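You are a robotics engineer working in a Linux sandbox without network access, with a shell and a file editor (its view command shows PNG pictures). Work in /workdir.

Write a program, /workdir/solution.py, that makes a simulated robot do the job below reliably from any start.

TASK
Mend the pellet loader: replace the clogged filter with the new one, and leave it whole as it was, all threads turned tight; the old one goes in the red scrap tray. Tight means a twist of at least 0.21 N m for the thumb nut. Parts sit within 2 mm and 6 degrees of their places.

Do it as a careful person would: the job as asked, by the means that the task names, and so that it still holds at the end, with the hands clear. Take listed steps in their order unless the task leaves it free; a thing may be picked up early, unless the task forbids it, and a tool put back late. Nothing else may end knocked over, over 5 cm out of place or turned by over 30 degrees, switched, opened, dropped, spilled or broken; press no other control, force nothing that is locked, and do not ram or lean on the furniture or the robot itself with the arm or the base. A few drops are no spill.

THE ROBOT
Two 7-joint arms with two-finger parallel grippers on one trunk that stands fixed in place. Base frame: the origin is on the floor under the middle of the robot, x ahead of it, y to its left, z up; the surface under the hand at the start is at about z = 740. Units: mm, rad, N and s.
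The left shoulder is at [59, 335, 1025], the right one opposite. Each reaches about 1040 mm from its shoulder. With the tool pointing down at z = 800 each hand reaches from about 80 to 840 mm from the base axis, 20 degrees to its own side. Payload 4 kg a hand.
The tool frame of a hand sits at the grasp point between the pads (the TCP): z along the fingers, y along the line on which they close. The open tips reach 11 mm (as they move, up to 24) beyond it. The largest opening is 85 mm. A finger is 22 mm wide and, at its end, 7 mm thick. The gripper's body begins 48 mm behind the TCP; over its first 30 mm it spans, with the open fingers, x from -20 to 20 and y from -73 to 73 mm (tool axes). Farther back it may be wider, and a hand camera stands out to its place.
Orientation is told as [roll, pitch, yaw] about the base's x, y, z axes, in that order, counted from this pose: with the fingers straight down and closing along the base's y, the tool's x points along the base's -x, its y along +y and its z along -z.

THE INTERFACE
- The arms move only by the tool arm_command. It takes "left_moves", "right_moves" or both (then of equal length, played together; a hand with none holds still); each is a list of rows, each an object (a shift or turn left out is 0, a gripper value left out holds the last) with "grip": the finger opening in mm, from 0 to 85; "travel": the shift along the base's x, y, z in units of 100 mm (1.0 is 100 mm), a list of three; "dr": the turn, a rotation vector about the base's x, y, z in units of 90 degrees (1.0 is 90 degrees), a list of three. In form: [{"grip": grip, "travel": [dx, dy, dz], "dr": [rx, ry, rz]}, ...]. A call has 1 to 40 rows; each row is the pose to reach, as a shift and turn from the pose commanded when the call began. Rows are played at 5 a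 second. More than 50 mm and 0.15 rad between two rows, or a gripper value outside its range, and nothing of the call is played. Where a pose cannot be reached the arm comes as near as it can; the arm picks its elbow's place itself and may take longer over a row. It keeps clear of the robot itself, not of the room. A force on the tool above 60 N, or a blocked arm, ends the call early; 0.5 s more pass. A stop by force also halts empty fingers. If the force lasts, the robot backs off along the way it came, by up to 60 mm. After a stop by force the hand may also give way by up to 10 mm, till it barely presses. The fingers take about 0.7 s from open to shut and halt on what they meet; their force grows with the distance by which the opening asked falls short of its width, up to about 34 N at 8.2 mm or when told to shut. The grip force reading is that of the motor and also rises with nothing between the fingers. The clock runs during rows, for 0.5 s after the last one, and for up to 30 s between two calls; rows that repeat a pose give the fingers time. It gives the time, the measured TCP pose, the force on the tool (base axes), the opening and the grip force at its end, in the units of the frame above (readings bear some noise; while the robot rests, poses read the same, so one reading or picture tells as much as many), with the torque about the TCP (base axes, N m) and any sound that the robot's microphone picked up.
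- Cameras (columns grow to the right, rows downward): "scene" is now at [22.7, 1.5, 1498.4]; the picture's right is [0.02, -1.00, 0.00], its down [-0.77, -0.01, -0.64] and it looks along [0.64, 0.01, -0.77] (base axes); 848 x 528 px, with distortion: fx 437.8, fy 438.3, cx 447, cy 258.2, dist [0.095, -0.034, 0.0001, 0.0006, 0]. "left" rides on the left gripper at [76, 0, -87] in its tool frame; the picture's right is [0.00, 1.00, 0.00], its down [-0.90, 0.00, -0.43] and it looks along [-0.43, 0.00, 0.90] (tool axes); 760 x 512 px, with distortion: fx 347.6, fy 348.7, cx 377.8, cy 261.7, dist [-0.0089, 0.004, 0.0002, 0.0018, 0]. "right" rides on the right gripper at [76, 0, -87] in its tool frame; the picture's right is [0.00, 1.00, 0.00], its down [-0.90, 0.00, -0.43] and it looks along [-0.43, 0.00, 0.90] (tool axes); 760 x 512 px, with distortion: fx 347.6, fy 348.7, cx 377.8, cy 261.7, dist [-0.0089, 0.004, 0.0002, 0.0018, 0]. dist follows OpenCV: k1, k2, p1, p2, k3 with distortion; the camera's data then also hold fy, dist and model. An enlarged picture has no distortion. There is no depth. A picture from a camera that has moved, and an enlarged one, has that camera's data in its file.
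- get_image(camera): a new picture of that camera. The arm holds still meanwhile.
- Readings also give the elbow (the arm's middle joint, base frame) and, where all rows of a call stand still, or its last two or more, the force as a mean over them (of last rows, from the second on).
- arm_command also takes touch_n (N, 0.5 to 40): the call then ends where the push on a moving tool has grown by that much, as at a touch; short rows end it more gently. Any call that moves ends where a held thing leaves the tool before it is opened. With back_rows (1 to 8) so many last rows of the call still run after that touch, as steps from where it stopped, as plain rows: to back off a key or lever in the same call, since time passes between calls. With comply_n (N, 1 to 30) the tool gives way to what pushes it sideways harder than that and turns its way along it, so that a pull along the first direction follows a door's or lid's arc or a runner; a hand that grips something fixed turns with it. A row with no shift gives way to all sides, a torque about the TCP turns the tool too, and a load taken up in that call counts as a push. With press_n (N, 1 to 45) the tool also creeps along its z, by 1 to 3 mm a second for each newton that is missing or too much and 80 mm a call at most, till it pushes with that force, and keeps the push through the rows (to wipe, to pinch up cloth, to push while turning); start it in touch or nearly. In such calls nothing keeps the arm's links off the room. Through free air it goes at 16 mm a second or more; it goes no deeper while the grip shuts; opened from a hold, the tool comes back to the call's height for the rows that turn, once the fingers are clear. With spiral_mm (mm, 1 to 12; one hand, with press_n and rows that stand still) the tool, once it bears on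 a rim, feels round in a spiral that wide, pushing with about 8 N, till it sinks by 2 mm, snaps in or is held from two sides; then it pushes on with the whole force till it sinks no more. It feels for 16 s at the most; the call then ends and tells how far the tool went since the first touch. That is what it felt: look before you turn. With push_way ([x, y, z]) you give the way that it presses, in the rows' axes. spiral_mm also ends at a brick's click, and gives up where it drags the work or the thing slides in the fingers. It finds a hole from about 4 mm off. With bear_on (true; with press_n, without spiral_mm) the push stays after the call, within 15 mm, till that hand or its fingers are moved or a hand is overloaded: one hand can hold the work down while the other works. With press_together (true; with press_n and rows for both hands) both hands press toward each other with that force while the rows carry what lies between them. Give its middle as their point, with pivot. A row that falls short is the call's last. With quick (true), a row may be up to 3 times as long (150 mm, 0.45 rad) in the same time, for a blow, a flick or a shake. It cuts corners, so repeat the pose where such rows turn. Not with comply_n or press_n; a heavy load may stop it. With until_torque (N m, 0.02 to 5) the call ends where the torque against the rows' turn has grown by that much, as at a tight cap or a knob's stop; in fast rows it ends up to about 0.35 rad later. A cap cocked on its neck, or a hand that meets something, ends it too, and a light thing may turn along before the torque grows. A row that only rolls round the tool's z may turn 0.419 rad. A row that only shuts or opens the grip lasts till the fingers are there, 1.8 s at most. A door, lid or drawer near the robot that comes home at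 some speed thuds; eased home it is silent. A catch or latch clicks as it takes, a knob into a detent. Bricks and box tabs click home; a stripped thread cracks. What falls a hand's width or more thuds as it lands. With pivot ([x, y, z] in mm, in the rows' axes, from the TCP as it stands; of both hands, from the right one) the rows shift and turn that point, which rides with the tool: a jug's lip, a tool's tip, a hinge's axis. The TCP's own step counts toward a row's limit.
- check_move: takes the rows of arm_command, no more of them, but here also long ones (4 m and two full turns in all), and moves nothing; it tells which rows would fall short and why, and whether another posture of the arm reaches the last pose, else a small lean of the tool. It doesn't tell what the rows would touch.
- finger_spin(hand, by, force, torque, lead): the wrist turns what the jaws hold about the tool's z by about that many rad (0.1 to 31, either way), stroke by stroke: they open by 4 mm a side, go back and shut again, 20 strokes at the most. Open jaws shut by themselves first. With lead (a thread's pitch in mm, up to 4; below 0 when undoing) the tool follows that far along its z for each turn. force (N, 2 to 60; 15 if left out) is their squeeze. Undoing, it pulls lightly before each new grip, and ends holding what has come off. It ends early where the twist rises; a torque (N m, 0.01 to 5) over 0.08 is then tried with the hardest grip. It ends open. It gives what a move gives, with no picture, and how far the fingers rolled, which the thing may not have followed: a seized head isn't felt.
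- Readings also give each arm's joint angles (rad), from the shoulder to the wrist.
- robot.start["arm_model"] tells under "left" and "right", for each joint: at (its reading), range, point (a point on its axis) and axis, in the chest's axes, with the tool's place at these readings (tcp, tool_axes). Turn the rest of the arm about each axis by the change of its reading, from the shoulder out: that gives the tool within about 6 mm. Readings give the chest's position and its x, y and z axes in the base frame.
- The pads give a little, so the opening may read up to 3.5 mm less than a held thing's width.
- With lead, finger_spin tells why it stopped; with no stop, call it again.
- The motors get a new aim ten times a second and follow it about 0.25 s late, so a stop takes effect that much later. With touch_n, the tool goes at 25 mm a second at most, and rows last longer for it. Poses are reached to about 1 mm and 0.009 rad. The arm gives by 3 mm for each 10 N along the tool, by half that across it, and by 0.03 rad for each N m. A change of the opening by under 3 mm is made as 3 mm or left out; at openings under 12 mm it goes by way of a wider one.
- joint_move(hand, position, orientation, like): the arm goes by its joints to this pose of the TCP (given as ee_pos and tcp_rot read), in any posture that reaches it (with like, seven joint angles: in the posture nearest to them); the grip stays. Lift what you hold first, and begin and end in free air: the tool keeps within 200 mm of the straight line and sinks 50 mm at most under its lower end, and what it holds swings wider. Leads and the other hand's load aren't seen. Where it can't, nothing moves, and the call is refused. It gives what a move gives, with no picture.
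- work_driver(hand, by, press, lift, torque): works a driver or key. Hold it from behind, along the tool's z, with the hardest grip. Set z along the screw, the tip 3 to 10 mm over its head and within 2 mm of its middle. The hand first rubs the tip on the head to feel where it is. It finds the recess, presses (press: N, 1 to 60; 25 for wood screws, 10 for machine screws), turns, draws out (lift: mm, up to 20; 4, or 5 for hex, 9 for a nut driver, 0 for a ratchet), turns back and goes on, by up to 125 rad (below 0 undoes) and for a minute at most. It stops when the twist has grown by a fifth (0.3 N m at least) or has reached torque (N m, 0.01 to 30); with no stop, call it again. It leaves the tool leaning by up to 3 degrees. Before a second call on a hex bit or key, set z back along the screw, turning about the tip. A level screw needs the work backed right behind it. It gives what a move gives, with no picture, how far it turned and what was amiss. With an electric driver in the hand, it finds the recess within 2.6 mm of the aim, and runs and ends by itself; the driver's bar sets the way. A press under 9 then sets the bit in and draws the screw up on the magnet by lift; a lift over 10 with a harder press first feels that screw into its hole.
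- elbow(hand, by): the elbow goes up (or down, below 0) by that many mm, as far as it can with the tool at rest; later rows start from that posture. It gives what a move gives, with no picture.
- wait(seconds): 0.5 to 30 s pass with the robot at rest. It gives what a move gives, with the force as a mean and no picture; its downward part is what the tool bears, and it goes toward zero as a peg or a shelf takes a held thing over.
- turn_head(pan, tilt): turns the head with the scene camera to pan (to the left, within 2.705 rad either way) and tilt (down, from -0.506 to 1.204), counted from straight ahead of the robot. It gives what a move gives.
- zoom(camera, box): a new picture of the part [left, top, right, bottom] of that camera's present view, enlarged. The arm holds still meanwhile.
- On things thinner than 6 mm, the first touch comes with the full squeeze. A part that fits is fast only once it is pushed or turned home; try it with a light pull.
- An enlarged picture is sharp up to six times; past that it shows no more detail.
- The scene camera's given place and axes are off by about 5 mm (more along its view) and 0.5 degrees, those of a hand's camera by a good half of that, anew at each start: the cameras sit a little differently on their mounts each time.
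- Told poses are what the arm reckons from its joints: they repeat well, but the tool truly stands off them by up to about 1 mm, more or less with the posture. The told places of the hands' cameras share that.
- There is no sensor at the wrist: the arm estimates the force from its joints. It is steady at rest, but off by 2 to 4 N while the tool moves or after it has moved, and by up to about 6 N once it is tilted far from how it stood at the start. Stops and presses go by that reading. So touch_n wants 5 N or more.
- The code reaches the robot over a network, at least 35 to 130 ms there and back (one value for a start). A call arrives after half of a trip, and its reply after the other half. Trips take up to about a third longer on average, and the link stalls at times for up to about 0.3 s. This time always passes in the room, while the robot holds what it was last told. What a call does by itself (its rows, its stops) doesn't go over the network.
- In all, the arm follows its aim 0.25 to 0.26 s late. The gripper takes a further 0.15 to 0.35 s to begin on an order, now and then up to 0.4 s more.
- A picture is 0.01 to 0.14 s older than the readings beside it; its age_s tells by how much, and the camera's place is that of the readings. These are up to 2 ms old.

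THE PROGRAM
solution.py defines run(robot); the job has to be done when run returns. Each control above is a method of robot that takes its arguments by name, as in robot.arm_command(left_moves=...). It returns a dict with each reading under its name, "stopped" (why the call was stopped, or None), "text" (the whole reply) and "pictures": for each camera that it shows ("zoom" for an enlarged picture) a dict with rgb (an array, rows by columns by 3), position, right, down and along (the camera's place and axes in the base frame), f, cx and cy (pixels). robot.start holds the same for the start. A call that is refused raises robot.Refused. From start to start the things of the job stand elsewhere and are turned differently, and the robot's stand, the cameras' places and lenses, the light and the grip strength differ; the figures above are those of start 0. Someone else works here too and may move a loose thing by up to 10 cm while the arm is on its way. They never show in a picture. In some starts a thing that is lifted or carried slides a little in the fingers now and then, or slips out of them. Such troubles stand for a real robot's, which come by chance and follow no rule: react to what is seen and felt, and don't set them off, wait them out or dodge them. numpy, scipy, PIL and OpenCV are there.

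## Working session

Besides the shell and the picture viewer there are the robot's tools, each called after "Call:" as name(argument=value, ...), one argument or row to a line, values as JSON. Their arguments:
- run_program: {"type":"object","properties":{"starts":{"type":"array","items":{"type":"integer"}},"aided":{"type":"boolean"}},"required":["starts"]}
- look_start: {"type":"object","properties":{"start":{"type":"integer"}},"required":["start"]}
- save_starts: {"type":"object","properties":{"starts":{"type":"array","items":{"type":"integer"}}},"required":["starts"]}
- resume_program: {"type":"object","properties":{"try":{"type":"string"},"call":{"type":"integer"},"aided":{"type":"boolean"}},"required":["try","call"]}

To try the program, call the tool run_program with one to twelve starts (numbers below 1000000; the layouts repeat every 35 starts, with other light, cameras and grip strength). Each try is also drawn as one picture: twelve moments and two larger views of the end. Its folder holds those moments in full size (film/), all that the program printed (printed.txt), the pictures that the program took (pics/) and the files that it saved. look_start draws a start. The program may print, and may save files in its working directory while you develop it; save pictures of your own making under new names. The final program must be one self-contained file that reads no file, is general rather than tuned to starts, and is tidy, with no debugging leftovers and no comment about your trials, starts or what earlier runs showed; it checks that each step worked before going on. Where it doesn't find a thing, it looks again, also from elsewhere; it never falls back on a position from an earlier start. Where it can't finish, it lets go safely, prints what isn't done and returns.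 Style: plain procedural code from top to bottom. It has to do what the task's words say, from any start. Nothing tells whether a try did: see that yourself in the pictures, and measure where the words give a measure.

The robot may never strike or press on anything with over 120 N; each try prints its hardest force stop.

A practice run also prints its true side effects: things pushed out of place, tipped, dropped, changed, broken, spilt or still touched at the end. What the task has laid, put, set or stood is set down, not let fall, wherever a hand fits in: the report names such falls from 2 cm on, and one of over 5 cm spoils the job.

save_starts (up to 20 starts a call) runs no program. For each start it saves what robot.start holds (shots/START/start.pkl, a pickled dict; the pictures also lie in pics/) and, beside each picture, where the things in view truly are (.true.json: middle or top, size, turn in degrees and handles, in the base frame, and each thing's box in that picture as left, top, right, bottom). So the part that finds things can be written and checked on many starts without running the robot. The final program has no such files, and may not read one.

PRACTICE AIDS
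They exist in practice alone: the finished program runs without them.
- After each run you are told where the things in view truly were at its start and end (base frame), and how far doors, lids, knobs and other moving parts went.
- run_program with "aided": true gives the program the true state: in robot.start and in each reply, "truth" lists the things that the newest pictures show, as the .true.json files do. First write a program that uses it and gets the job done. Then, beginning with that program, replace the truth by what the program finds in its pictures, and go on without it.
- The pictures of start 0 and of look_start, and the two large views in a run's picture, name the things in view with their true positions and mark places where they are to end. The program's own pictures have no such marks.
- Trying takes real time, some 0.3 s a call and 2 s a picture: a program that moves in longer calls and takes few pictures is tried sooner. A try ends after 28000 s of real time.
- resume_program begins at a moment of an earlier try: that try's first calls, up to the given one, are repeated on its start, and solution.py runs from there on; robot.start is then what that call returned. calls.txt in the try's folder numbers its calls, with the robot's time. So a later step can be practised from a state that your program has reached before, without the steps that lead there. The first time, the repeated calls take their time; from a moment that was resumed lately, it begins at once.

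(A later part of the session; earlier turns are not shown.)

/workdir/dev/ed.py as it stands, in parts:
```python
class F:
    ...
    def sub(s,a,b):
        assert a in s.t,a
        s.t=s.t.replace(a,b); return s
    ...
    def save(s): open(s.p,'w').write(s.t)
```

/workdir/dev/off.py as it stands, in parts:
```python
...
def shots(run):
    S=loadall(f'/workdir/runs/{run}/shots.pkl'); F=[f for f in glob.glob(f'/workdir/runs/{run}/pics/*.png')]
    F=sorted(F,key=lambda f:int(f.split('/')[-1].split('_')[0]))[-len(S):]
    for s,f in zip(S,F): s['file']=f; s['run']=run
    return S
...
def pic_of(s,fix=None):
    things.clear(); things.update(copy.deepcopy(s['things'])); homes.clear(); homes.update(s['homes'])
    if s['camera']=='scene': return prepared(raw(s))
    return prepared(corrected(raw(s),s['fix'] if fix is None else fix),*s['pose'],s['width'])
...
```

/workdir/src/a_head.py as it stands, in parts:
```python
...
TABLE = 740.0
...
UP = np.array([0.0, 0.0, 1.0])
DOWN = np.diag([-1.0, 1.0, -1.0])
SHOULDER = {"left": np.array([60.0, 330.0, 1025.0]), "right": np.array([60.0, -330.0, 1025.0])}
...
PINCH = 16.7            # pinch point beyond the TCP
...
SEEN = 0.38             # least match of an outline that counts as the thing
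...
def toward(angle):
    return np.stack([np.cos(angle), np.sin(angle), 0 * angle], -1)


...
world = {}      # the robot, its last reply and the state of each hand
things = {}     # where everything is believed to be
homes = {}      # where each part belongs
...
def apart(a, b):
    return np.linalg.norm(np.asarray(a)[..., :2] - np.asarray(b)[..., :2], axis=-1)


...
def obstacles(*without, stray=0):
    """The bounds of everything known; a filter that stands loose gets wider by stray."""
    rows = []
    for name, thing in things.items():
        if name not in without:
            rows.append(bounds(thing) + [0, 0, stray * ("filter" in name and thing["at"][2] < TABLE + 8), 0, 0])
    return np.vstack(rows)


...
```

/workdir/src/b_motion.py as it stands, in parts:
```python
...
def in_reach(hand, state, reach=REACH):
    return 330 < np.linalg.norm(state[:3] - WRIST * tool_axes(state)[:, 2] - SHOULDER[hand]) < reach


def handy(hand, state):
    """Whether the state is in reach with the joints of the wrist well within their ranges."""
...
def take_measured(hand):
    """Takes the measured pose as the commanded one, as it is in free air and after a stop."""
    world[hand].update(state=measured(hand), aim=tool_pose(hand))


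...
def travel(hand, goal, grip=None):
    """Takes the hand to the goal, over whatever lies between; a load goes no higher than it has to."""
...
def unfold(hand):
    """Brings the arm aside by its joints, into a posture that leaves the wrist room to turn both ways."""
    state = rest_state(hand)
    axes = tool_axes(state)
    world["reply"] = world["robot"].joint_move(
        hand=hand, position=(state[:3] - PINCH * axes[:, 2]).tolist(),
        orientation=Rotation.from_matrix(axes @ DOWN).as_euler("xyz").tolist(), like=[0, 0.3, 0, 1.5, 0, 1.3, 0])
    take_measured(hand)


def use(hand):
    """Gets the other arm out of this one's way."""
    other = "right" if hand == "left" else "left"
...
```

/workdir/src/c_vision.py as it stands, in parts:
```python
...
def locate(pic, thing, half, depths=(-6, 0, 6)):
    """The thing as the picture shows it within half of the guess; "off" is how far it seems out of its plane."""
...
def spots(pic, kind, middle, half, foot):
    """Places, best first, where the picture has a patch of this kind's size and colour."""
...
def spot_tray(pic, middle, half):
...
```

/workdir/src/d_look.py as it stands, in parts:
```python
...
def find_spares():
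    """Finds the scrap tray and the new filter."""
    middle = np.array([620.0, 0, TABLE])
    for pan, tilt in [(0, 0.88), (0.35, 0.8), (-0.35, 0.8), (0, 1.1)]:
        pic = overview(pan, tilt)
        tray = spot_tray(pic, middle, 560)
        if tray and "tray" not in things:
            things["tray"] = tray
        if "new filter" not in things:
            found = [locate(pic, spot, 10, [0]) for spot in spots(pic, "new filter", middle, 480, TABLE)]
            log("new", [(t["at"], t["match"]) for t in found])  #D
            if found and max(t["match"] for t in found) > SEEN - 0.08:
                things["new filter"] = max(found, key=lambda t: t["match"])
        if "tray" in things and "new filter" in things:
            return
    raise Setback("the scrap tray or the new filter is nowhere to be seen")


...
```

```bash
cd /workdir && sed -n 290,560p src/e_task.py
```

```text
    start, tilted = arm["state"], abs(arm["state"][4]) > 0.01
    states = line(raised(start, rise / 2), start + [0, 0, rise, heading - start[3], 0], spin=0.25 if tilted else 0.4)
    if arm["held"]:
        for state in states:
            state[:3] += (tool_axes(start) - tool_axes(state)) @ arm["held"]["at"]
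    play("left", [raised(start, rise / 2)] + states, quick=tilted)


def regrip(name, risen, heading):
    """Opens, turns to this heading and shuts on the nut, which stands that far over its seat."""
    state = pinch_state(homes[name], world["left"]["state"][3], nut_stance(name)[1])
    if reading("left", "grip_width") < 34:
        set_grip("left", 39)
    move("left", raised(state, risen), grip=39)
    swing(heading)
    set_grip("left", 0)
    if abs(reading("left", "grip_width") - PARTS["nut"]["width"]) > 4:
        things[name] = dict(things[name], lost=True)
        raise Setback(f"the {name} is not on its stud")


def roll(name, risen, rounds):
    """Spins a loose nut by circling the open pads round its rim; rounds above zero undo it."""
    heading, tilt = nut_stance(name)[:2]
    set_grip("left", 39)
    move("left", raised(pinch_state(homes[name], world["left"]["state"][3], tilt), risen))
    swing(heading)
    set_grip("left", 35)
    state, axes = world["left"]["state"], turn(UP * heading)
    corners = [state + [*(axes @ [x, -y * np.sign(rounds), 0]), 0, 0] for x, y in ((10, 9.5), (-10, 9.5), (-10, -9.5), (10, -9.5))]
    play("left", corners * abs(rounds) + [state, state])


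def nut_rise(name, expected):
    """How far over its seat the camera sees the nut between the open fingers, or None."""
    pic, heading = look("left"), world["left"]["state"][3]
    axes = turn(UP * heading)
    guess = rough_fit(pic, dict(homes[name], at=homes[name]["at"] + expected * UP), 5, axes[:, 1:] * [0.4, 1])
    seen = fit([pic], guess, (0.3, 1, 3, 0, 0, 0.2), axes)
    log("rise", name, expected, seen["at"] - homes[name]["at"], seen["match"])  #D
    return seen["at"][2] - homes[name]["at"][2] if seen["match"] > SEEN else None


def unscrew(name):
    """Undoes a nut and ends holding it just over its stud."""
    heading, tilt, low, high = nut_stance(name)
    risen = things[name].get("risen")
    if risen is None:
        if not hover_and_see("left", name, usual_grip(things[name], heading, tilt)):
            raise Setback(f"the {name} is not on its stud")
        homes[name] = thing_at("nut", things[name]["at"])
        move("left", pinch_state(homes[name], heading, tilt), 15)
        regrip(name, 0, (low + high) / 2 - 0.85)
        things[name]["risen"] = 0
        swing((low + high) / 2 + 0.85)
        log("loose", reading("left", "ft_torque"))  #D
        risen = 0.3
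        for _ in range(3):
            rounds = int((THREAD - 0.4 - risen) / 0.48)
            if rounds > 0:
                roll(name, risen, rounds)
                risen = np.clip(nut_rise(name, risen + 0.4 * rounds) or risen + 0.48 * rounds, 0, THREAD)
    else:
        travel("left", raised(pinch_state(homes[name], heading, tilt), HOVER), 39)
    for _ in range(int(1.3 * THREAD / RISE_PER_RAD / (high - low)) + 2):
        things[name]["risen"] = risen
        regrip(name, risen, low)
        before = measured("left")[2]
        swing(high, 5)
        risen = min(risen + RISE_PER_RAD * (high - low), THREAD)
        log("stroke", risen, measured("left")[2] - before, reading("left", "contact_force"), reading("left", "grip_width"))  #D
        if measured("left")[2] > before + 3.2:
            foot = homes[name]["at"] + UP * (THREAD - RISE_PER_RAD * (high - low) / 2 + measured("left")[2] - before)
            hold("left", name, thing_at("nut", foot))
            move("left", raised(world["left"]["state"], 5))
            if measured("left")[2] > before + 7:
                return
            world["left"]["held"] = None
    raise Setback(f"the {name} does not come off")


def start_thread(name, state):
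    """Turns the nut that has sunk onto its stud, and tells by a light pull whether the thread has taken."""
    low = nut_stance(name)[2]
    swing(max(low, state[3] - 3))
    before, pressed = measured("left")[2], world["left"]["state"]
    move("left", raised(pressed, before + 4.5 - pressed[2]))
    log("pull", name, held_pose("left")["at"] - homes[name]["at"], measured("left")[2] - before, reading("left", "contact_force"))  #D
    if measured("left")[2] < before + 2.5:
        return True
    move("left", raised(world["left"]["state"], 6))
    swing(state[3])
    return False


def twist(name):
    """The torque on the left hand about the nut's axis."""
    lever = (reading("left", "ee_pos") - homes[name]["at"]) / 1000
    return (reading("left", "ft_torque") + np.cross(lever, reading("left", "contact_force")))[2]


def tighten(name):
    """Turns a seated nut in small steps till it resists well beyond tight; tells whether it did."""
    _, _, low, high = nut_stance(name)
    start = (low + high) / 2 + 0.75
    set_grip("left", 39)
    move("left", pinch_state(homes[name], world["left"]["state"][3], world["left"]["state"][4]))
    swing(start + 0.1)
    swing(start)
    idle, twists = twist(name), []
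    set_grip("left", 0)
    for step in range(1, 27):
        play("left", [pinch_state(homes[name], start - 0.06 * step, world["left"]["state"][4])])
        twists.append(twist(name))
        if step > 2 and min(twists[-1], twists[-2] + 0.12) - max(idle, 0.05) > TIGHT + 0.24:
            break
    set_grip("left", 39)
    log("tighten", name, idle, np.array(twists), twist(name))  #D
    look("left")  #D
    return np.sort(twists)[-2] - max(idle, twist(name), 0) > TIGHT + 0.05


# ---------------------------------------------------------------- the job

def remove(name):
    """Takes a part off the loader and parks it."""
    if name in NUTS and on_stud(name):
        unscrew(name)
    else:
        fetch("left", name)
    park("left")
    if not upright(whereabouts(name)) or things[name]["at"][2] > TABLE + 5:
        raise Setback(f"the {name} does not stand on the table")


def see_tray(pic):
    """Brings the tray's place up to date from a picture; tells whether it shows the tray."""
    guesses = [things["tray"], spot_tray(pic, things["tray"]["at"], 260)]
    found = [fit([pic], rough_fit(pic, guess, 25), (9, 9, 4, 0, 0, 0.1), reaches=(6, 4, 3, 2)) for guess in guesses if guess]
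    seen = max(found, key=lambda t: t["match"])
    log("tray", seen["at"], yaw_of(seen["rot"]), seen["match"])  #D
    if seen["match"] > SEEN:
        things["tray"] = thing_at("tray", [*seen["at"][:2], TABLE], yaw_of(seen["rot"]))
    return seen["match"] > SEEN


def scrap(name):
    """Sets the clogged filter down in the scrap tray."""
    fetch("right", name, thing_at(name, [*things["tray"]["at"][:2], TRAY_FLOOR]))
    for _ in range(5):
        foot = np.array([*things["tray"]["at"][:2], TRAY_FLOOR])
        heading = outward("right", foot)
        travel("right", carrying_state("right", foot + 42 * UP, heading))
        pic = look("right")
        check_hold("right", pic)
        if not see_tray(pic):
            travel("right", carrying_state("right", foot - 150 * toward(heading) + 90 * UP, heading))
            see_tray(look("scene"))
        elif apart(things["tray"]["at"], foot) < 8:
            set_down("right", carrying_state("right", foot, heading))
            break
    if world["right"]["held"] or not scrapped(name):
        raise Setback(f"the {name} is not in the tray")


def scrapped(name):
    """Looks whether the clogged filter is in the tray."""
    pic = view("right", things["tray"]["at"])
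    see_tray(pic)
    things[name] = sight(name, pic, 125) or dict(things[name], lost=True)
    return in_tray(patch_of(whereabouts(name)), 20) and lowest(things[name]) < TRAY_FLOOR + 4


def check_scrap(name):
    if not scrapped(name):
        scrap(name)


def install(name):
    """Puts the new filter, the cover or the lid into its place."""
    fetch("left", name, homes[name], TILTS[:5])
    pose, state = held_pose("left"), world["left"]["state"]
    wanted = state[3] + wrap(yaw_of(homes[name]["rot"] @ pose["rot"].T)) if name != "new filter" else outward("left", homes[name]["at"])
    lower_into_place(name, wanted)
    let_go("left")
    things[name] = dict(homes[name])
    seen = fit([look("left")], things[name], (3, 3, 5, 0.03, 0.03, 0.1))
    log("installed", name, seen["at"] - homes[name]["at"], seen["rot"][:2, 2], seen["match"])  #D
    if seen["match"] < SEEN or np.linalg.norm(seen["at"] - homes[name]["at"]) > 5:
        things[name]["lost"] = True
        raise Setback(f"the {name} does not sit right")


def fasten(name):
    """Puts a nut on its stud, runs it down and turns it tight."""
    heading, tilt, low, high = nut_stance(name)
    if not on_stud(name):
        fetch("left", name, None, (tilt,))
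    elif things[name]["risen"] > THREAD - 1:
        unscrew(name)
    if world["left"]["held"]:
        lower_into_place(name, max(heading, low + 1), lambda state: start_thread(name, state))
        move("left", raised(world["left"]["state"], measured("left")[2] - world["left"]["state"][2]))
        put_away("left")
        things[name] = dict(homes[name], risen=THREAD - 0.3)
        for _ in range(1 if high - low > 3 else 2):
            regrip(name, things[name]["risen"], min(high, low + 3.2))
            swing(low, -2)
    else:
        travel("left", raised(pinch_state(homes[name], heading, tilt), HOVER), 39)
    for rounds in (20, 8, 8, 8):
        roll(name, 1, -rounds)
        risen = nut_rise(name, 0)
        things[name]["risen"] = 0
        if (risen is None or risen < 1.5) and tighten(name):
            move("left", raised(world["left"]["state"], HOVER))
            return
    raise Setback(f"the {name} does not get tight")


def empty_hands():
    """Sets down what a hand still holds, or opens it, and draws it up."""
    for hand in SHOULDER:
        arm = world[hand]
        if arm["held"]:
            park(hand)
        elif arm["state"][2] < TABLE + 180:
            set_grip(hand, max(reading(hand, "grip_width"), 39))
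            move(hand, raised(arm["state"], HOVER))


def persist(step, *args):
    """Does a step, trying again after each setback."""
    for attempt in range(6):
        try:
            checkpoint(step, args, attempt)  #D
            if attempt:
                empty_hands()
            return step(*args)
        except Setback as setback:
            print(f"{' '.join([step.__name__, *args])}: {setback}")
    raise Setback("giving up")


def run(robot):
    things.clear()
    homes.clear()
    world.update(robot=robot, reply=robot.start, blocked=[])
    for hand in SHOULDER:
        world[hand] = dict(held=None, fix=np.zeros(6))
    steps = [(unfold, "left"), (unfold, "right"), (find_spares,), (find_loader,), (calibrate,)]
    steps += [(remove, name) for name in NUTS + ["lid", "cover"]] + [(scrap, "old filter")]
    steps += [(install, name) for name in ("new filter", "cover", "lid")] + [(fasten, name) for name in NUTS]
    steps += [(check_scrap, "old filter")]
    steps = begin(robot, steps)  #D
    try:
        while steps:
            persist(*steps[0])
            steps.pop(0)
        print("The new filter is in, the loader is closed and tight, and the clogged filter is in the tray.")
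    except (Setback, robot.Refused) as trouble:
        print(f"Not done ({trouble}):", ", ".join(" ".join([step.__name__, *args]) for step, *args in steps))
    try:
        persist(empty_hands)
        for hand in SHOULDER:
            persist(use, hand)
    except (Setback, robot.Refused) as trouble:
        print("The hands could not be drawn clear:", trouble)
    finish()  #D
```

```bash
cd /workdir; ls dev; cat dev/build.py; cat dev/summ.py; cat dev/drops.py; cat dev/off.py; cat dev/ed.py
```

```text
bench.pkl
bench.py
bench2.pkl
bench2.py
bench3.py
bench4.py
bench_make.py
bench_src_021.pkl
build.py
debug.py
drops.py
e1.py
e2.py
e3.py
e4.py
e5.py
ed.py
lib0.py
lib1.py
mont.py
off.py
summ.py
t1.py
t10.py
t11.py
t12.py
t13.py
t2.py
t3.py
t4.py
t5.py
t6.py
t7.py
t8.py
t9.py
vis0.py
"""build.py [final] | [resume=TRY:STEP[:ATTEMPT]] [stop=STEP] [extra=file]"""
import sys,pickle,base64,glob
src=''.join(open(f).read() for f in sorted(glob.glob('/workdir/src/*.py')))
opt=dict(a.split('=') for a in sys.argv[1:] if '=' in a)
def loadall(f):
    out=[]
    with open(f,'rb') as h:
        while True:
            try: out.append(pickle.load(h))
            except EOFError: return out
if 'final' in sys.argv:
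    src=''.join(l for l in src.splitlines(True) if not l.rstrip().endswith('#D'))
else:
    cfg=''
    if 'stop' in opt: cfg+='DBG["stop"]=%r\n'%(tuple(opt['stop'].split(',')),)
    if 'resume' in opt:
        t,step,*k=opt['resume'].split(':')
        st=[s for s in loadall(f'/workdir/runs/{t}/checkpoints.pkl') if s['step']==tuple(step.split(','))][int(k[0]) if k else 0]
        cfg+='DBG["resume"]=%r\n'%base64.b64encode(pickle.dumps(st)).decode(); print('resume',t,'call',st['calls'])
    src+=open('/workdir/dev/debug.py').read().replace('#CONFIG',cfg)
    if 'extra' in opt: src+=open(opt['extra']).read()
compile(src,'solution.py','exec'); open('/workdir/solution.py','w').write(src); print(len(src.splitlines()),'lines')
import sys,glob,re,numpy as np
num=lambda s:[float(x) for x in re.findall(r'-?\d+\.?\d*',s.replace('float64',''))]
M={}
for d in sorted(glob.glob(f'/workdir/runs/{sys.argv[1]}*')):
    print('==',d.split('/')[-1]); prev=''; T=[]; yaw=None
    for l in open(d+'/log.txt'):
        l=l.rstrip().replace('np.float64',''); w=l.split(); k=w[2]; show=False
        if k=='truth':
            m=re.search(r"'thumb nut', \[[^\]]*\], [\d.]+, (-?[\d.]+)",l); y=float(m.group(1)) if m else None
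            if prev.split()[2]=='tighten' and y is not None and yaw is not None: T[-1]+=' %d°'%((yaw-y)%360)
            yaw=y
        if k=='STEP' and w[-1]!='0': show=True
        if k in('TEXT','NOTICE','DROP','LANDED') or k=='settle' and '-s' in sys.argv: show=True
        kind=w[3] if len(w)>3 else ''
        if k in('seen','between','installed','rise','tray','calibrated') and 'old' not in w[-1]:
            m=float(w[-1]); M.setdefault((k,kind if k not in('tray','calibrated') else ''),[]).append(m); show|=m<.47
        if k=='hold':
            v=num(l[l.index('['):]); M.setdefault((k,kind),[]).append(max(v[6:8])); show|=np.linalg.norm(v[:3])>3 or max(v[6:8])<.47
            if show and 'truth' in prev: print('     ',prev[prev.index('truth'):prev.index('hand')][:170])
        if k=='try': show=any(num(l[l.index('['):l.index(']')]))
        if k=='tighten': v=num(l[l.index('nut')+5:]); T.append('%.2f/%.2f n%d'%(sorted(v[1:-1])[-1]-max(v[0],v[-1],0),sorted(v[1:-1])[-2]-max(v[0],v[-1],0),len(v)-2))
        if k=='set': v=num(l[l.index('['):]); show=min(abs(v[2]-740),abs(v[2]-744))>1.6
        if show: print(l[:210])
        prev=l
    print('   tight',' | '.join(T))
print({' '.join(k):'%.2f-%.2f'%(min(v),np.median(v)) for k,v in M.items()})

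import random
DBG["most"] = 30
_play = play
def play(hand, states, grip=None, quick=False):
    held = world[hand]["held"]
    if held and len(states) > 3 and DBG.get("carry") and DBG.get("dropped", {}).get(held["name"], 0) < DBG.get("again", 2):
        for k, st in enumerate(states):
            foot = st[:3] + tool_axes(st) @ held["at"]
            if k > 1 and foot[2] > TABLE + 20 and random.random() < DBG.get("hazard", 1 / 35):
                DBG.setdefault("dropped", {})[held["name"]] = DBG.get("dropped", {}).get(held["name"], 0) + 1
                arm = world[hand]; real = world["robot"].arm_command
                def fake(**kw):
                    rows = kw[hand + "_moves"]; rows[k]["grip"] = PARTS[held["kind"]]["width"] + 8.0
                    return real(**kw)
                world["robot"].arm_command = fake
                _play(hand, states[:k + 2], grip, quick)
                del world["robot"].arm_command
                log("DROP", held["name"], foot, "r", apart(foot, things["housing"]["at"]))
                try:
                    _play(hand, [arm["state"]] * 2)
                    if reading(hand, "grip_width") > 0: _play(hand, [raised(arm["state"], 30)] * 2)
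                finally:
                    name = put_away(hand); things[name] = dict(thing_at(held["kind"], foot), lost=True)
                    r = world["robot"].get_image(camera=hand); r2 = world["robot"].get_image(camera="scene")
                    tn = {"nut": "thumb nut", "lid": "housing lid", "cover": "filter cover", "old filter": "clogged filter"}.get(held["kind"], held["kind"])
                    keep(hand, r["pictures"][hand]); keep("scene", r2["pictures"]["scene"])
                    c = [t for t in r["truth"] + r2["truth"] if t["name"] == tn and "centre" in t]
                    t = min(c, key=lambda t: apart(t["centre"], foot)) if c else None
                    log("LANDED", name, t and (t["centre"], t["foot_top_z"], "tilt", t["tilt"], "moved", round(apart(t["centre"], foot))))
                raise Setback("dropped")
    return _play(hand, states, grip, quick)
_travel = travel
def travel(hand, goal, grip=None):
    DBG["carry"] = True
    try: return _travel(hand, goal, grip)
    finally: DBG["carry"] = False
import glob,pickle,sys,time,copy
from PIL import Image
exec(''.join(open(f).read() for f in sorted(glob.glob('/workdir/src/*.py'))))
np.set_printoptions(precision=2,suppress=True,linewidth=200)
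VERB=[False]
def log(*a):
    if VERB[0]: print(*a)
def loadall(f):
    out=[]
    with open(f,'rb') as h:
        while True:
            try: out.append(pickle.load(h))
            except EOFError: return out
def shots(run):
    S=loadall(f'/workdir/runs/{run}/shots.pkl'); F=[f for f in glob.glob(f'/workdir/runs/{run}/pics/*.png')]
    F=sorted(F,key=lambda f:int(f.split('/')[-1].split('_')[0]))[-len(S):]
    for s,f in zip(S,F): s['file']=f; s['run']=run
    return S
def raw(s):
    rgb=np.array(Image.open(s['file']).convert('RGB')); assert int(rgb.astype(np.int64).sum())==s['sum'],s['file']
    return dict(s['pic'],rgb=rgb)
def pic_of(s,fix=None):
    things.clear(); things.update(copy.deepcopy(s['things'])); homes.clear(); homes.update(s['homes'])
    if s['camera']=='scene': return prepared(raw(s))
    return prepared(corrected(raw(s),s['fix'] if fix is None else fix),*s['pose'],s['width'])
def draw(pic,ts,half=None,label=''):
    im=(255*(pic['rgb']/255.)**.6).astype('u1'); im=cv2.resize(im,None,fx=2,fy=2,interpolation=cv2.INTER_CUBIC)
    cs,_=cv2.findContours(cv2.resize((pic['free']<.5).astype('u1'),None,fx=2,fy=2),cv2.RETR_LIST,cv2.CHAIN_APPROX_SIMPLE); cv2.drawContours(im,cs,-1,(255,255,0),1)
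    for t in ts:
        for u in outline(pic,t)[1]: cv2.circle(im,tuple(np.round(u*2+.5).astype(int)),1,(255,0,0) if t['kind']!='cover' else (0,0,255),-1)
    if half:
        u=(project(pic,ts[0]['at']+UP*PARTS[ts[0]['kind']]['height']/2)*2).astype(int); x=np.clip(u[0]-half,0,im.shape[1]-2*half); y=np.clip(u[1]-half,0,im.shape[0]-2*half); im=im[y:y+2*half,x:x+2*half]
    im=np.ascontiguousarray(im); cv2.putText(im,label,(3,int(im.shape[1]/22)),0,im.shape[1]/600,(255,0,255),1+im.shape[1]//700)
    return im
def sheet(ims,cols,size=500):
    ims=[cv2.resize(i,(size,int(size*i.shape[0]/i.shape[1])),interpolation=cv2.INTER_AREA) for i in ims]; h=max(i.shape[0] for i in ims)
    W=np.zeros((h*((len(ims)+cols-1)//cols),size*cols,3),'u1')
    for k,i in enumerate(ims): W[k//cols*h:k//cols*h+i.shape[0],k%cols*size:(k%cols+1)*size]=i
    Image.fromarray(W).save('/workdir/pics/m.png')
class F:
    def __init__(s,p): s.p='/workdir/'+p; s.t=open(s.p).read()
    def sub(s,a,b):
        assert a in s.t,a
        s.t=s.t.replace(a,b); return s
    def cut(s,a,b,new):
        i=s.t.index(a); j=s.t.index(b,i) if b else len(s.t); s.t=s.t[:i]+new+s.t[j:]; return s
    def save(s): open(s.p,'w').write(s.t)
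```

```bash
cd /workdir && cat dev/debug.py; cat dev/t11.py; ls runs; ls runs/022* | head -30
```

```text
# ---------------------------------------------------------------- debugging only
import pickle, base64, copy
np.set_printoptions(precision=2, suppress=True, linewidth=220)
DBG = dict(calls=0, shots=[], resume=None, only=None, stop=None)
#CONFIG


class Counter:
    def __init__(self, robot):
        self.robot = robot

    def __getattr__(self, name):
        f = getattr(self.robot, name)
        if name in ("start", "Refused"):
            return f
        def call(**kw):
            r = f(**kw)
            DBG["calls"] += 1
            DBG["last"] = r
            return r
        return call


def fmt(x):
    if isinstance(x, (float, np.floating)):
        return "%.3f" % x
    return str(x)


def log(*a):
    with open("log.txt", "a") as f:
        print("%6.1f #%d" % (world["reply"].get("clock", 0), DBG["calls"]), *[fmt(x) for x in a], file=f)


def remark(hand):
    r = world["reply"]
    extra = [l for l in r["text"].split("\n") if l and not l.startswith(("left", "right", "chest", "head", "clock", "truth"))]
    if extra:
        log("TEXT", extra, measured(hand), reading(hand, "contact_force"), reading(hand, "grip_width"))


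def keep(camera, pic):
    truth = DBG["last"].get("truth")
    shot = dict(n=DBG["calls"], camera=camera, pic={k: v for k, v in pic.items() if k != "rgb"}, truth=truth, things=copy.deepcopy(things), homes=copy.deepcopy(homes), clock=world["reply"].get("clock"))
    shot["sum"] = int(pic["rgb"].astype(np.int64).sum())
    if camera != "scene":
        shot.update(pose=tool_pose(camera), width=reading(camera, "grip_width"), fix=world[camera]["fix"], held=copy.deepcopy(world[camera]["held"]))
    with open("shots.pkl", "ab") as f:
        pickle.dump(shot, f)
    if truth and camera != "scene":
        p = tool_pose(camera)[0]
        near = [t for t in truth if "centre" in t and apart(t["centre"], p) < 25]
        log("  truth", [(t["name"], t["centre"], t["foot_top_z"][0], t["yaw"], t["tilt"]) for t in near], "hand", measured(camera))


def checkpoint(step, args, attempt):
    log("STEP", step.__name__, args, attempt)
    DBG["setbacks"] = DBG.get("setbacks", 0) + (attempt > 0)
    if (DBG["setbacks"] > DBG.get("most", 4) or attempt > DBG.get("tries", 3)) and step.__name__ not in ("empty_hands", "use"):
        raise Setback("debug abort")
    if all("state" in world[h] for h in SHOULDER):
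        state = dict(calls=DBG["calls"], step=(step.__name__, *args), things=things, homes=homes, hands={h: world[h] for h in SHOULDER})
        with open("checkpoints.pkl", "ab") as f:
            pickle.dump(state, f)


def begin(robot, steps):
    world["robot"] = Counter(robot)
    names = [(s[0].__name__, *s[1:]) for s in steps]
    if DBG["stop"]:
        steps = steps[:names.index(DBG["stop"])]
    if DBG["resume"]:
        state = pickle.loads(base64.b64decode(DBG["resume"]))
        things.update(state["things"]); homes.update(state["homes"]); world.update(state["hands"]); DBG["calls"] = state["calls"]
        world["reply"] = world["robot"].wait(seconds=0.5)
        steps = steps[names.index(state["step"]):]
    return steps


def finish():
    look("scene")
    log("END")
exec(open('/workdir/dev/off.py').read())
TN={"nut": "thumb nut", "lid": "housing lid", "cover": "filter cover", "old filter": "clogged filter","new filter":"new filter"}
VERB[0]='-v' in sys.argv; ims=[]
for r,n,kind in ((46,92,'nut'),(46,188,'new filter'),(47,144,'lid'),(49,126,'nut'),(49,203,'cover'),(50,250,'lid'),(53,198,'new filter'),(56,136,'nut'),(59,102,'nut'),(59,160,'lid'),(50,143,'nut'),(48,102,'nut'),(52,205,'old filter'),(54,189,'new filter')):
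    if len(sys.argv)>1 and sys.argv[1][0]!='-' and kind not in sys.argv[1]: continue
    A=[s for s in shots(f'020_start{r}') if s['n']>n and s['camera']=='left' and not s['held']]
    S=[s for s in A[:7] if s['pose'][0][2]>940][:4]
    if len(S)<3: S=A[:3]
    t=max([t for s in S for t in s['truth'] if t['name']==TN[kind]],key=lambda t:t['tilt'])
    P=[pic_of(s) for s in S]; t0=time.time(); mid=np.array(t['centre'])+[40,-30,0]
    C=patches(P,kind,mid,280); k=int(np.argmin(apart(C,t['centre']))); t1=time.time()
    maps=[edge_maps(p,kind) for p in P]; t2=time.time()
    s=pose_near(P,maps,thing_at(kind,mid,0),C[k])
    print(r,kind,len(S),'rank',k,C[k],'| true',t['centre'],t['tilt'],'| found',on_axis(s,PARTS[kind]['height']/2),'%.0f'%np.degrees(lean_of(s)),'%.2f'%s['match'],'t %.1f %.1f %.1f'%(t1-t0,t2-t1,time.time()-t2),flush=True)
    ims.append(draw(P[0],[s],{'nut':60,'lid':250}.get(kind,130),'%d %.2f'%(r,s['match'])))
sheet(ims,5,300)
002_start1
004_start1
005_start0
006_start0
007_start0
007_start28
008_start0
008_start1
008_start2
008_start3
008_start4
008_start5
009_start0
010_start0
011_start0
012_start0
013_start0
014_start0
015_start0
016_start0
016_start22
016_start28
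016_start7
017_start0
017_start22
017_start28
017_start7
018_start0
018_start22
018_start28
018_start7
019_start36
019_start37
019_start38
019_start39
019_start40
019_start41
019_start43
019_start44
019_start45
019_start58
019_start65
019_start67
020_start46
020_start47
020_start48
020_start49
020_start50
020_start51
020_start52
020_start53
020_start54
020_start55
020_start56
020_start59
021_start60
021_start61
021_start62
021_start64
021_start66
021_start68
021_start69
021_start81
022_start101
022_start103
022_start104
022_start116
022_start95
022_start96
022_start97
022_start99
runs/022_start101:
calls.txt
film
film.png
pics
printed.txt
solution.py

runs/022_start103:
calls.txt
film
film.png
pics
printed.txt
solution.py

runs/022_start104:
calls.txt
film
film.png
pics
printed.txt
solution.py

runs/022_start116:
calls.txt
film
film.png
pics
printed.txt
```

```bash
cd /workdir && sed -i '/^from scipy.optimize import least_squares$/d' src/a_head.py && cat > dev/t14.py <<'EOF'
exec(open('/workdir/dev/off.py').read())
import json
# head pictures of recorded runs: new filter + tray
for run in sorted(glob.glob('/workdir/runs/019_*')+glob.glob('/workdir/runs/020_*')):
    S=[s for s in shots(run.split('/')[-1]) if s['camera']=='scene'][:1]
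    s=S[0]; pic=pic_of(s); middle=np.array([620.,0,TABLE])
    t=[t for t in s['truth'] if t['name']=='new filter'][0]
    found=[locate(pic,spot,10,[0]) for spot in spots(pic,'new filter',middle,480,TABLE)]
    print(run[-11:],[( '%.0f'%apart(f['at'],t['centre']),'%.2f'%f['match']) for f in found], 'tray', spot_tray(pic,middle,560) is not None)
EOF
python3 dev/t14.py
```

```text
019_start36 [('2', '0.83')] tray True
019_start37 [('15', '0.84')] tray True
019_start38 [('11', '0.81')] tray True
019_start39 [('10', '0.85')] tray True
019_start40 [('10', '0.85')] tray True
019_start41 [('10', '0.84')] tray True
019_start43 [('9', '0.83')] tray True
019_start44 [('5', '0.84')] tray True
019_start45 [('7', '0.81')] tray True
019_start58 [('8', '0.80')] tray True
019_start65 [('12', '0.79')] tray True
019_start67 [('9', '0.78')] tray True
020_start46 [('18', '0.85')] tray True
020_start47 [('6', '0.83')] tray True
020_start48 [('3', '0.87')] tray True
020_start49 [('14', '0.85')] tray True
020_start50 [('5', '0.84')] tray True
020_start51 [('12', '0.84')] tray True
020_start52 [('5', '0.84')] tray True
020_start53 [('10', '0.84')] tray True
020_start54 [('1', '0.83')] tray True
020_start55 [('6', '0.86')] tray True
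020_start56 [('10', '0.83')] tray True
020_start59 [('1', '0.85')] tray True
```

```bash
cd /workdir && cat > dev/t15.py <<'EOF'
exec(open('/workdir/dev/off.py').read())
# handy() against recorded joint angles: replay of calls is not available, so check on typical states
for hand in ('left',):
    for d in (330,400,500,600,700):
        for tilt in (-0.6,-0.3,0,0.35,0.75,1.05):
            row=''
            for askew in np.arange(-2.1,2.2,0.3):
                p=SHOULDER[hand]*[1,1,0]+d*toward(np.array(-0.3))+UP*760
                row+='#' if handy(hand,np.array([*p,-0.3+askew,tilt])) else ('.' if in_reach(hand,np.array([*p,-0.3+askew,tilt])) else ' ')
            print(d,'%5.2f'%tilt,'|'+row+'|')
EOF
python3 dev/t15.py
```

```text
330 -0.60 | ############# |
330 -0.30 |  ###########  |
330  0.00 |...............|
330  0.35 |...         ...|
330  0.75 |...         ...|
330  1.05 |....       ....|
400 -0.60 |###############|
400 -0.30 |.#############.|
400  0.00 |###############|
400  0.35 |.###.     .###.|
400  0.75 |....       ....|
400  1.05 |.....     .....|
500 -0.60 |###############|
500 -0.30 |###############|
500  0.00 |###############|
500  0.35 |#####.....#####|
500  0.75 |..#...   ...#..|
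500  1.05 |.....     .....|
600 -0.60 |####       ####|
600 -0.30 |###############|
600  0.00 |###############|
600  0.35 |######...######|
600  0.75 | ####.....#### |
600  1.05 |  #.........#  |
700 -0.60 |##           ##|
700 -0.30 |##           ##|
700  0.00 |###############|
700  0.35 |  ###########  |
700  0.75 |   ###...###   |
700  1.05 |   ##.....##   |
```

```bash
cd /workdir && python3 - <<'EOF'
exec(open('dev/ed.py').read())
F('src/a_head.py').sub("    rows = []\n    for name, thing in things.items():","    rows = [np.zeros((0, 5))]\n    for name, thing in things.items():").save()
F('src/b_motion.py').sub('''    world["reply"] = world["robot"].joint_move(
        hand=hand, position=(state[:3] - PINCH * axes[:, 2]).tolist(),
        orientation=Rotation.from_matrix(axes @ DOWN).as_euler("xyz").tolist(), like=[0, 0.3, 0, 1.5, 0, 1.3, 0])
    take_measured(hand)
''','''    try:
        world["reply"] = world["robot"].joint_move(
            hand=hand, position=(state[:3] - PINCH * axes[:, 2]).tolist(),
            orientation=Rotation.from_matrix(axes @ DOWN).as_euler("xyz").tolist(), like=[0, 0.3, 0, 1.5, 0, 1.3, 0])
    except world["robot"].Refused:
        travel(hand, state)
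    take_measured(hand)
''').save()
F('src/e_task.py').sub('''        world[hand] = dict(held=None, fix=np.zeros(6))
''','''        world[hand] = dict(held=None, fix=np.zeros(6))
        take_measured(hand)
''').sub('''    things.clear()
    homes.clear()
''','''    things.clear()
    homes.clear()
''').save()
F('src/d_look.py').sub('''> SEEN - 0.08:''','''> SEEN:''').save()
EOF
python3 dev/build.py && python3 -m pyflakes solution.py 2>&1 | head
```

```text
1552 lines
python3.13: No module named pyflakes
```

```bash
cd /workdir && cat > dev/lint.py <<'EOF'
"""Undefined and unused global names in solution.py."""
import ast,builtins,sys,symtable
src=open('/workdir/solution.py').read(); top=symtable.symtable(src,'s','exec')
defined={s.get_name() for s in top.get_symbols() if s.is_assigned() or s.is_imported() or s.is_namespace()}
used=set()
def walk(t):
    for s in t.get_symbols():
        if s.is_referenced() and (s.is_global() or t is top): used.add(s.get_name())
        if t is not top and t.get_type()=='function' and s.is_local() and not s.is_referenced() and s.get_name()!='_' and not any(s.get_name() in [x.get_name() for x in c.get_symbols()] for c in t.get_children()): print('unused local',t.get_name(),s.get_name())
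    for c in t.get_children(): walk(c)
walk(top)
print('undefined',used-defined-set(dir(builtins))); print('unused',defined-used)
print('long lines',sum(len(l)>130 for l in src.splitlines()))
EOF
python3 dev/lint.py
```

```text
unused local circle_of distance
unused local circle_of size
unused local rim z
unused local rim face
unused local rim crease
unused local outline side
unused local fit_edges scene
unused local fit_edges local
unused local genexpr .0
unused local lambda change
unused local genexpr .0
unused local spins period
unused local genexpr .0
unused local locate half
unused local patches middle
unused local patches half
unused local patches colour
unused local patches z
unused local edge_maps blur
unused local edge_maps pixels
unused local genexpr .0
unused local genexpr .0
unused local genexpr .0
unused local notice without
unused local search loader
unused local genexpr .0
unused local scene x
unused local costs_at pose
unused local costs_at tilt
unused local genexpr .0
unused local lambda state
unused local roll axes
unused local genexpr .0
unused local keep p
unused local genexpr .0
undefined set()
unused {'run'}
long lines 11
```

Call:
run_program(
  starts=[99,28,22,7],
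  aided=true,
)

```text
start 99: the program ran to its end; ended at 634 s after 369 calls; force stops 0; side effects: none; picture: runs/023_start99/film.png
truly, at the start (base frame, mm): new filter middle [513.0, 27.0, 776.0], turned 106.0 degrees; housing lid middle [673.0, 0.0, 851.0], turned -90.0 degrees; thumb nut middle [740.0, 0.0, 834.0], turned -90.0 degrees; thumb nut middle [620.0, 69.0, 834.0], turned -90.0 degrees; thumb nut middle [620.0, -69.0, 834.0], turned -90.0 degrees; red scrap tray top [643.0, -193.0, 744.0], turned 140.0 degrees; scrap tray middle [643.0, -193.0, 757.0], turned 140.0 degrees
truly, at the end (base frame, mm): housing lid middle [673.0, -1.0, 851.0], turned -90.0 degrees; thumb nut middle [740.0, 0.0, 834.0], turned -70.0 degrees; thumb nut middle [620.0, 69.0, 834.0], turned -156.0 degrees; thumb nut middle [620.0, -69.0, 834.0], turned 69.0 degrees; clogged filter middle [643.0, -192.0, 780.0], turned -105.0 degrees; red scrap tray top [643.0, -193.0, 744.0], turned 140.0 degrees; scrap tray middle [643.0, -193.0, 757.0], turned 140.0 degrees
The new filter is in, the loader is closed and tight, and the clogged filter is in the tray.

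start 28: the program ran to its end; ended at 632 s after 378 calls; force stops 0; side effects: none; picture: runs/023_start28/film.png
truly, at the start (base frame, mm): new filter middle [565.0, 51.0, 776.0], turned 130.0 degrees; housing lid middle [723.0, 100.0, 851.0], turned -90.0 degrees; thumb nut middle [790.0, 100.0, 834.0], turned -90.0 degrees; thumb nut middle [670.0, 169.0, 834.0], turned -90.0 degrees; thumb nut middle [670.0, 31.0, 834.0], turned -90.0 degrees; red scrap tray top [750.0, -230.0, 744.0], turned -90.0 degrees
truly, at the end (base frame, mm): housing lid middle [723.0, 100.0, 851.0], turned -90.0 degrees; thumb nut middle [790.0, 100.0, 834.0], turned -104.0 degrees; thumb nut middle [670.0, 169.0, 834.0], turned -142.0 degrees; thumb nut middle [670.0, 31.0, 834.0], turned -163.0 degrees; clogged filter middle [752.0, -226.0, 780.0], turned -124.0 degrees; red scrap tray top [750.0, -230.0, 744.0], turned -90.0 degrees
The new filter is in, the loader is closed and tight, and the clogged filter is in the tray.

start 22: the program ran to its end; ended at 639 s after 394 calls; force stops 0; side effects: none; picture: runs/023_start22/film.png
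truly, at the start (base frame, mm): new filter middle [817.0, 80.0, 776.0], turned -29.0 degrees; housing lid middle [673.0, 150.0, 851.0], turned -90.0 degrees; thumb nut middle [740.0, 150.0, 834.0], turned -90.0 degrees; thumb nut middle [620.0, 219.0, 834.0], turned -90.0 degrees; thumb nut middle [620.0, 81.0, 834.0], turned -90.0 degrees; red scrap tray top [552.0, -113.0, 744.0], turned -20.0 degrees; scrap tray middle [552.0, -113.0, 757.0], turned -20.0 degrees
truly, at the end (base frame, mm): housing lid middle [673.0, 150.0, 851.0], turned -90.0 degrees; thumb nut middle [740.0, 150.0, 834.0], turned -84.0 degrees; thumb nut middle [620.0, 219.0, 834.0], turned 104.0 degrees; thumb nut middle [620.0, 81.0, 834.0], turned 66.0 degrees; clogged filter middle [555.0, -114.0, 780.0], turned -97.0 degrees; red scrap tray top [552.0, -113.0, 744.0], turned -20.0 degrees
The new filter is in, the loader is closed and tight, and the clogged filter is in the tray.

start 7: the program ran to its end; ended at 604 s after 364 calls; force stops 0; side effects: none; picture: runs/023_start7/film.png
truly, at the start (base frame, mm): new filter middle [576.0, -176.0, 776.0], turned -130.0 degrees; housing lid middle [673.0, 0.0, 851.0], turned -90.0 degrees; thumb nut middle [740.0, 0.0, 834.0], turned -90.0 degrees; thumb nut middle [620.0, 70.0, 834.0], turned -90.0 degrees; thumb nut middle [620.0, -69.0, 834.0], turned -90.0 degrees; red scrap tray top [700.0, -330.0, 744.0], turned -90.0 degrees
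truly, at the end (base frame, mm): housing lid middle [674.0, 0.0, 851.0], turned -90.0 degrees; thumb nut middle [740.0, 0.0, 834.0], turned -102.0 degrees; thumb nut middle [620.0, 70.0, 834.0], turned 122.0 degrees; thumb nut middle [620.0, -69.0, 834.0], turned 79.0 degrees; clogged filter middle [703.0, -326.0, 780.0], turned -119.0 degrees; red scrap tray top [700.0, -330.0, 744.0], turned -90.0 degrees; scrap tray middle [700.0, -330.0, 757.0], turned -90.0 degrees
The new filter is in, the loader is closed and tight, and the clogged filter is in the tray.
```

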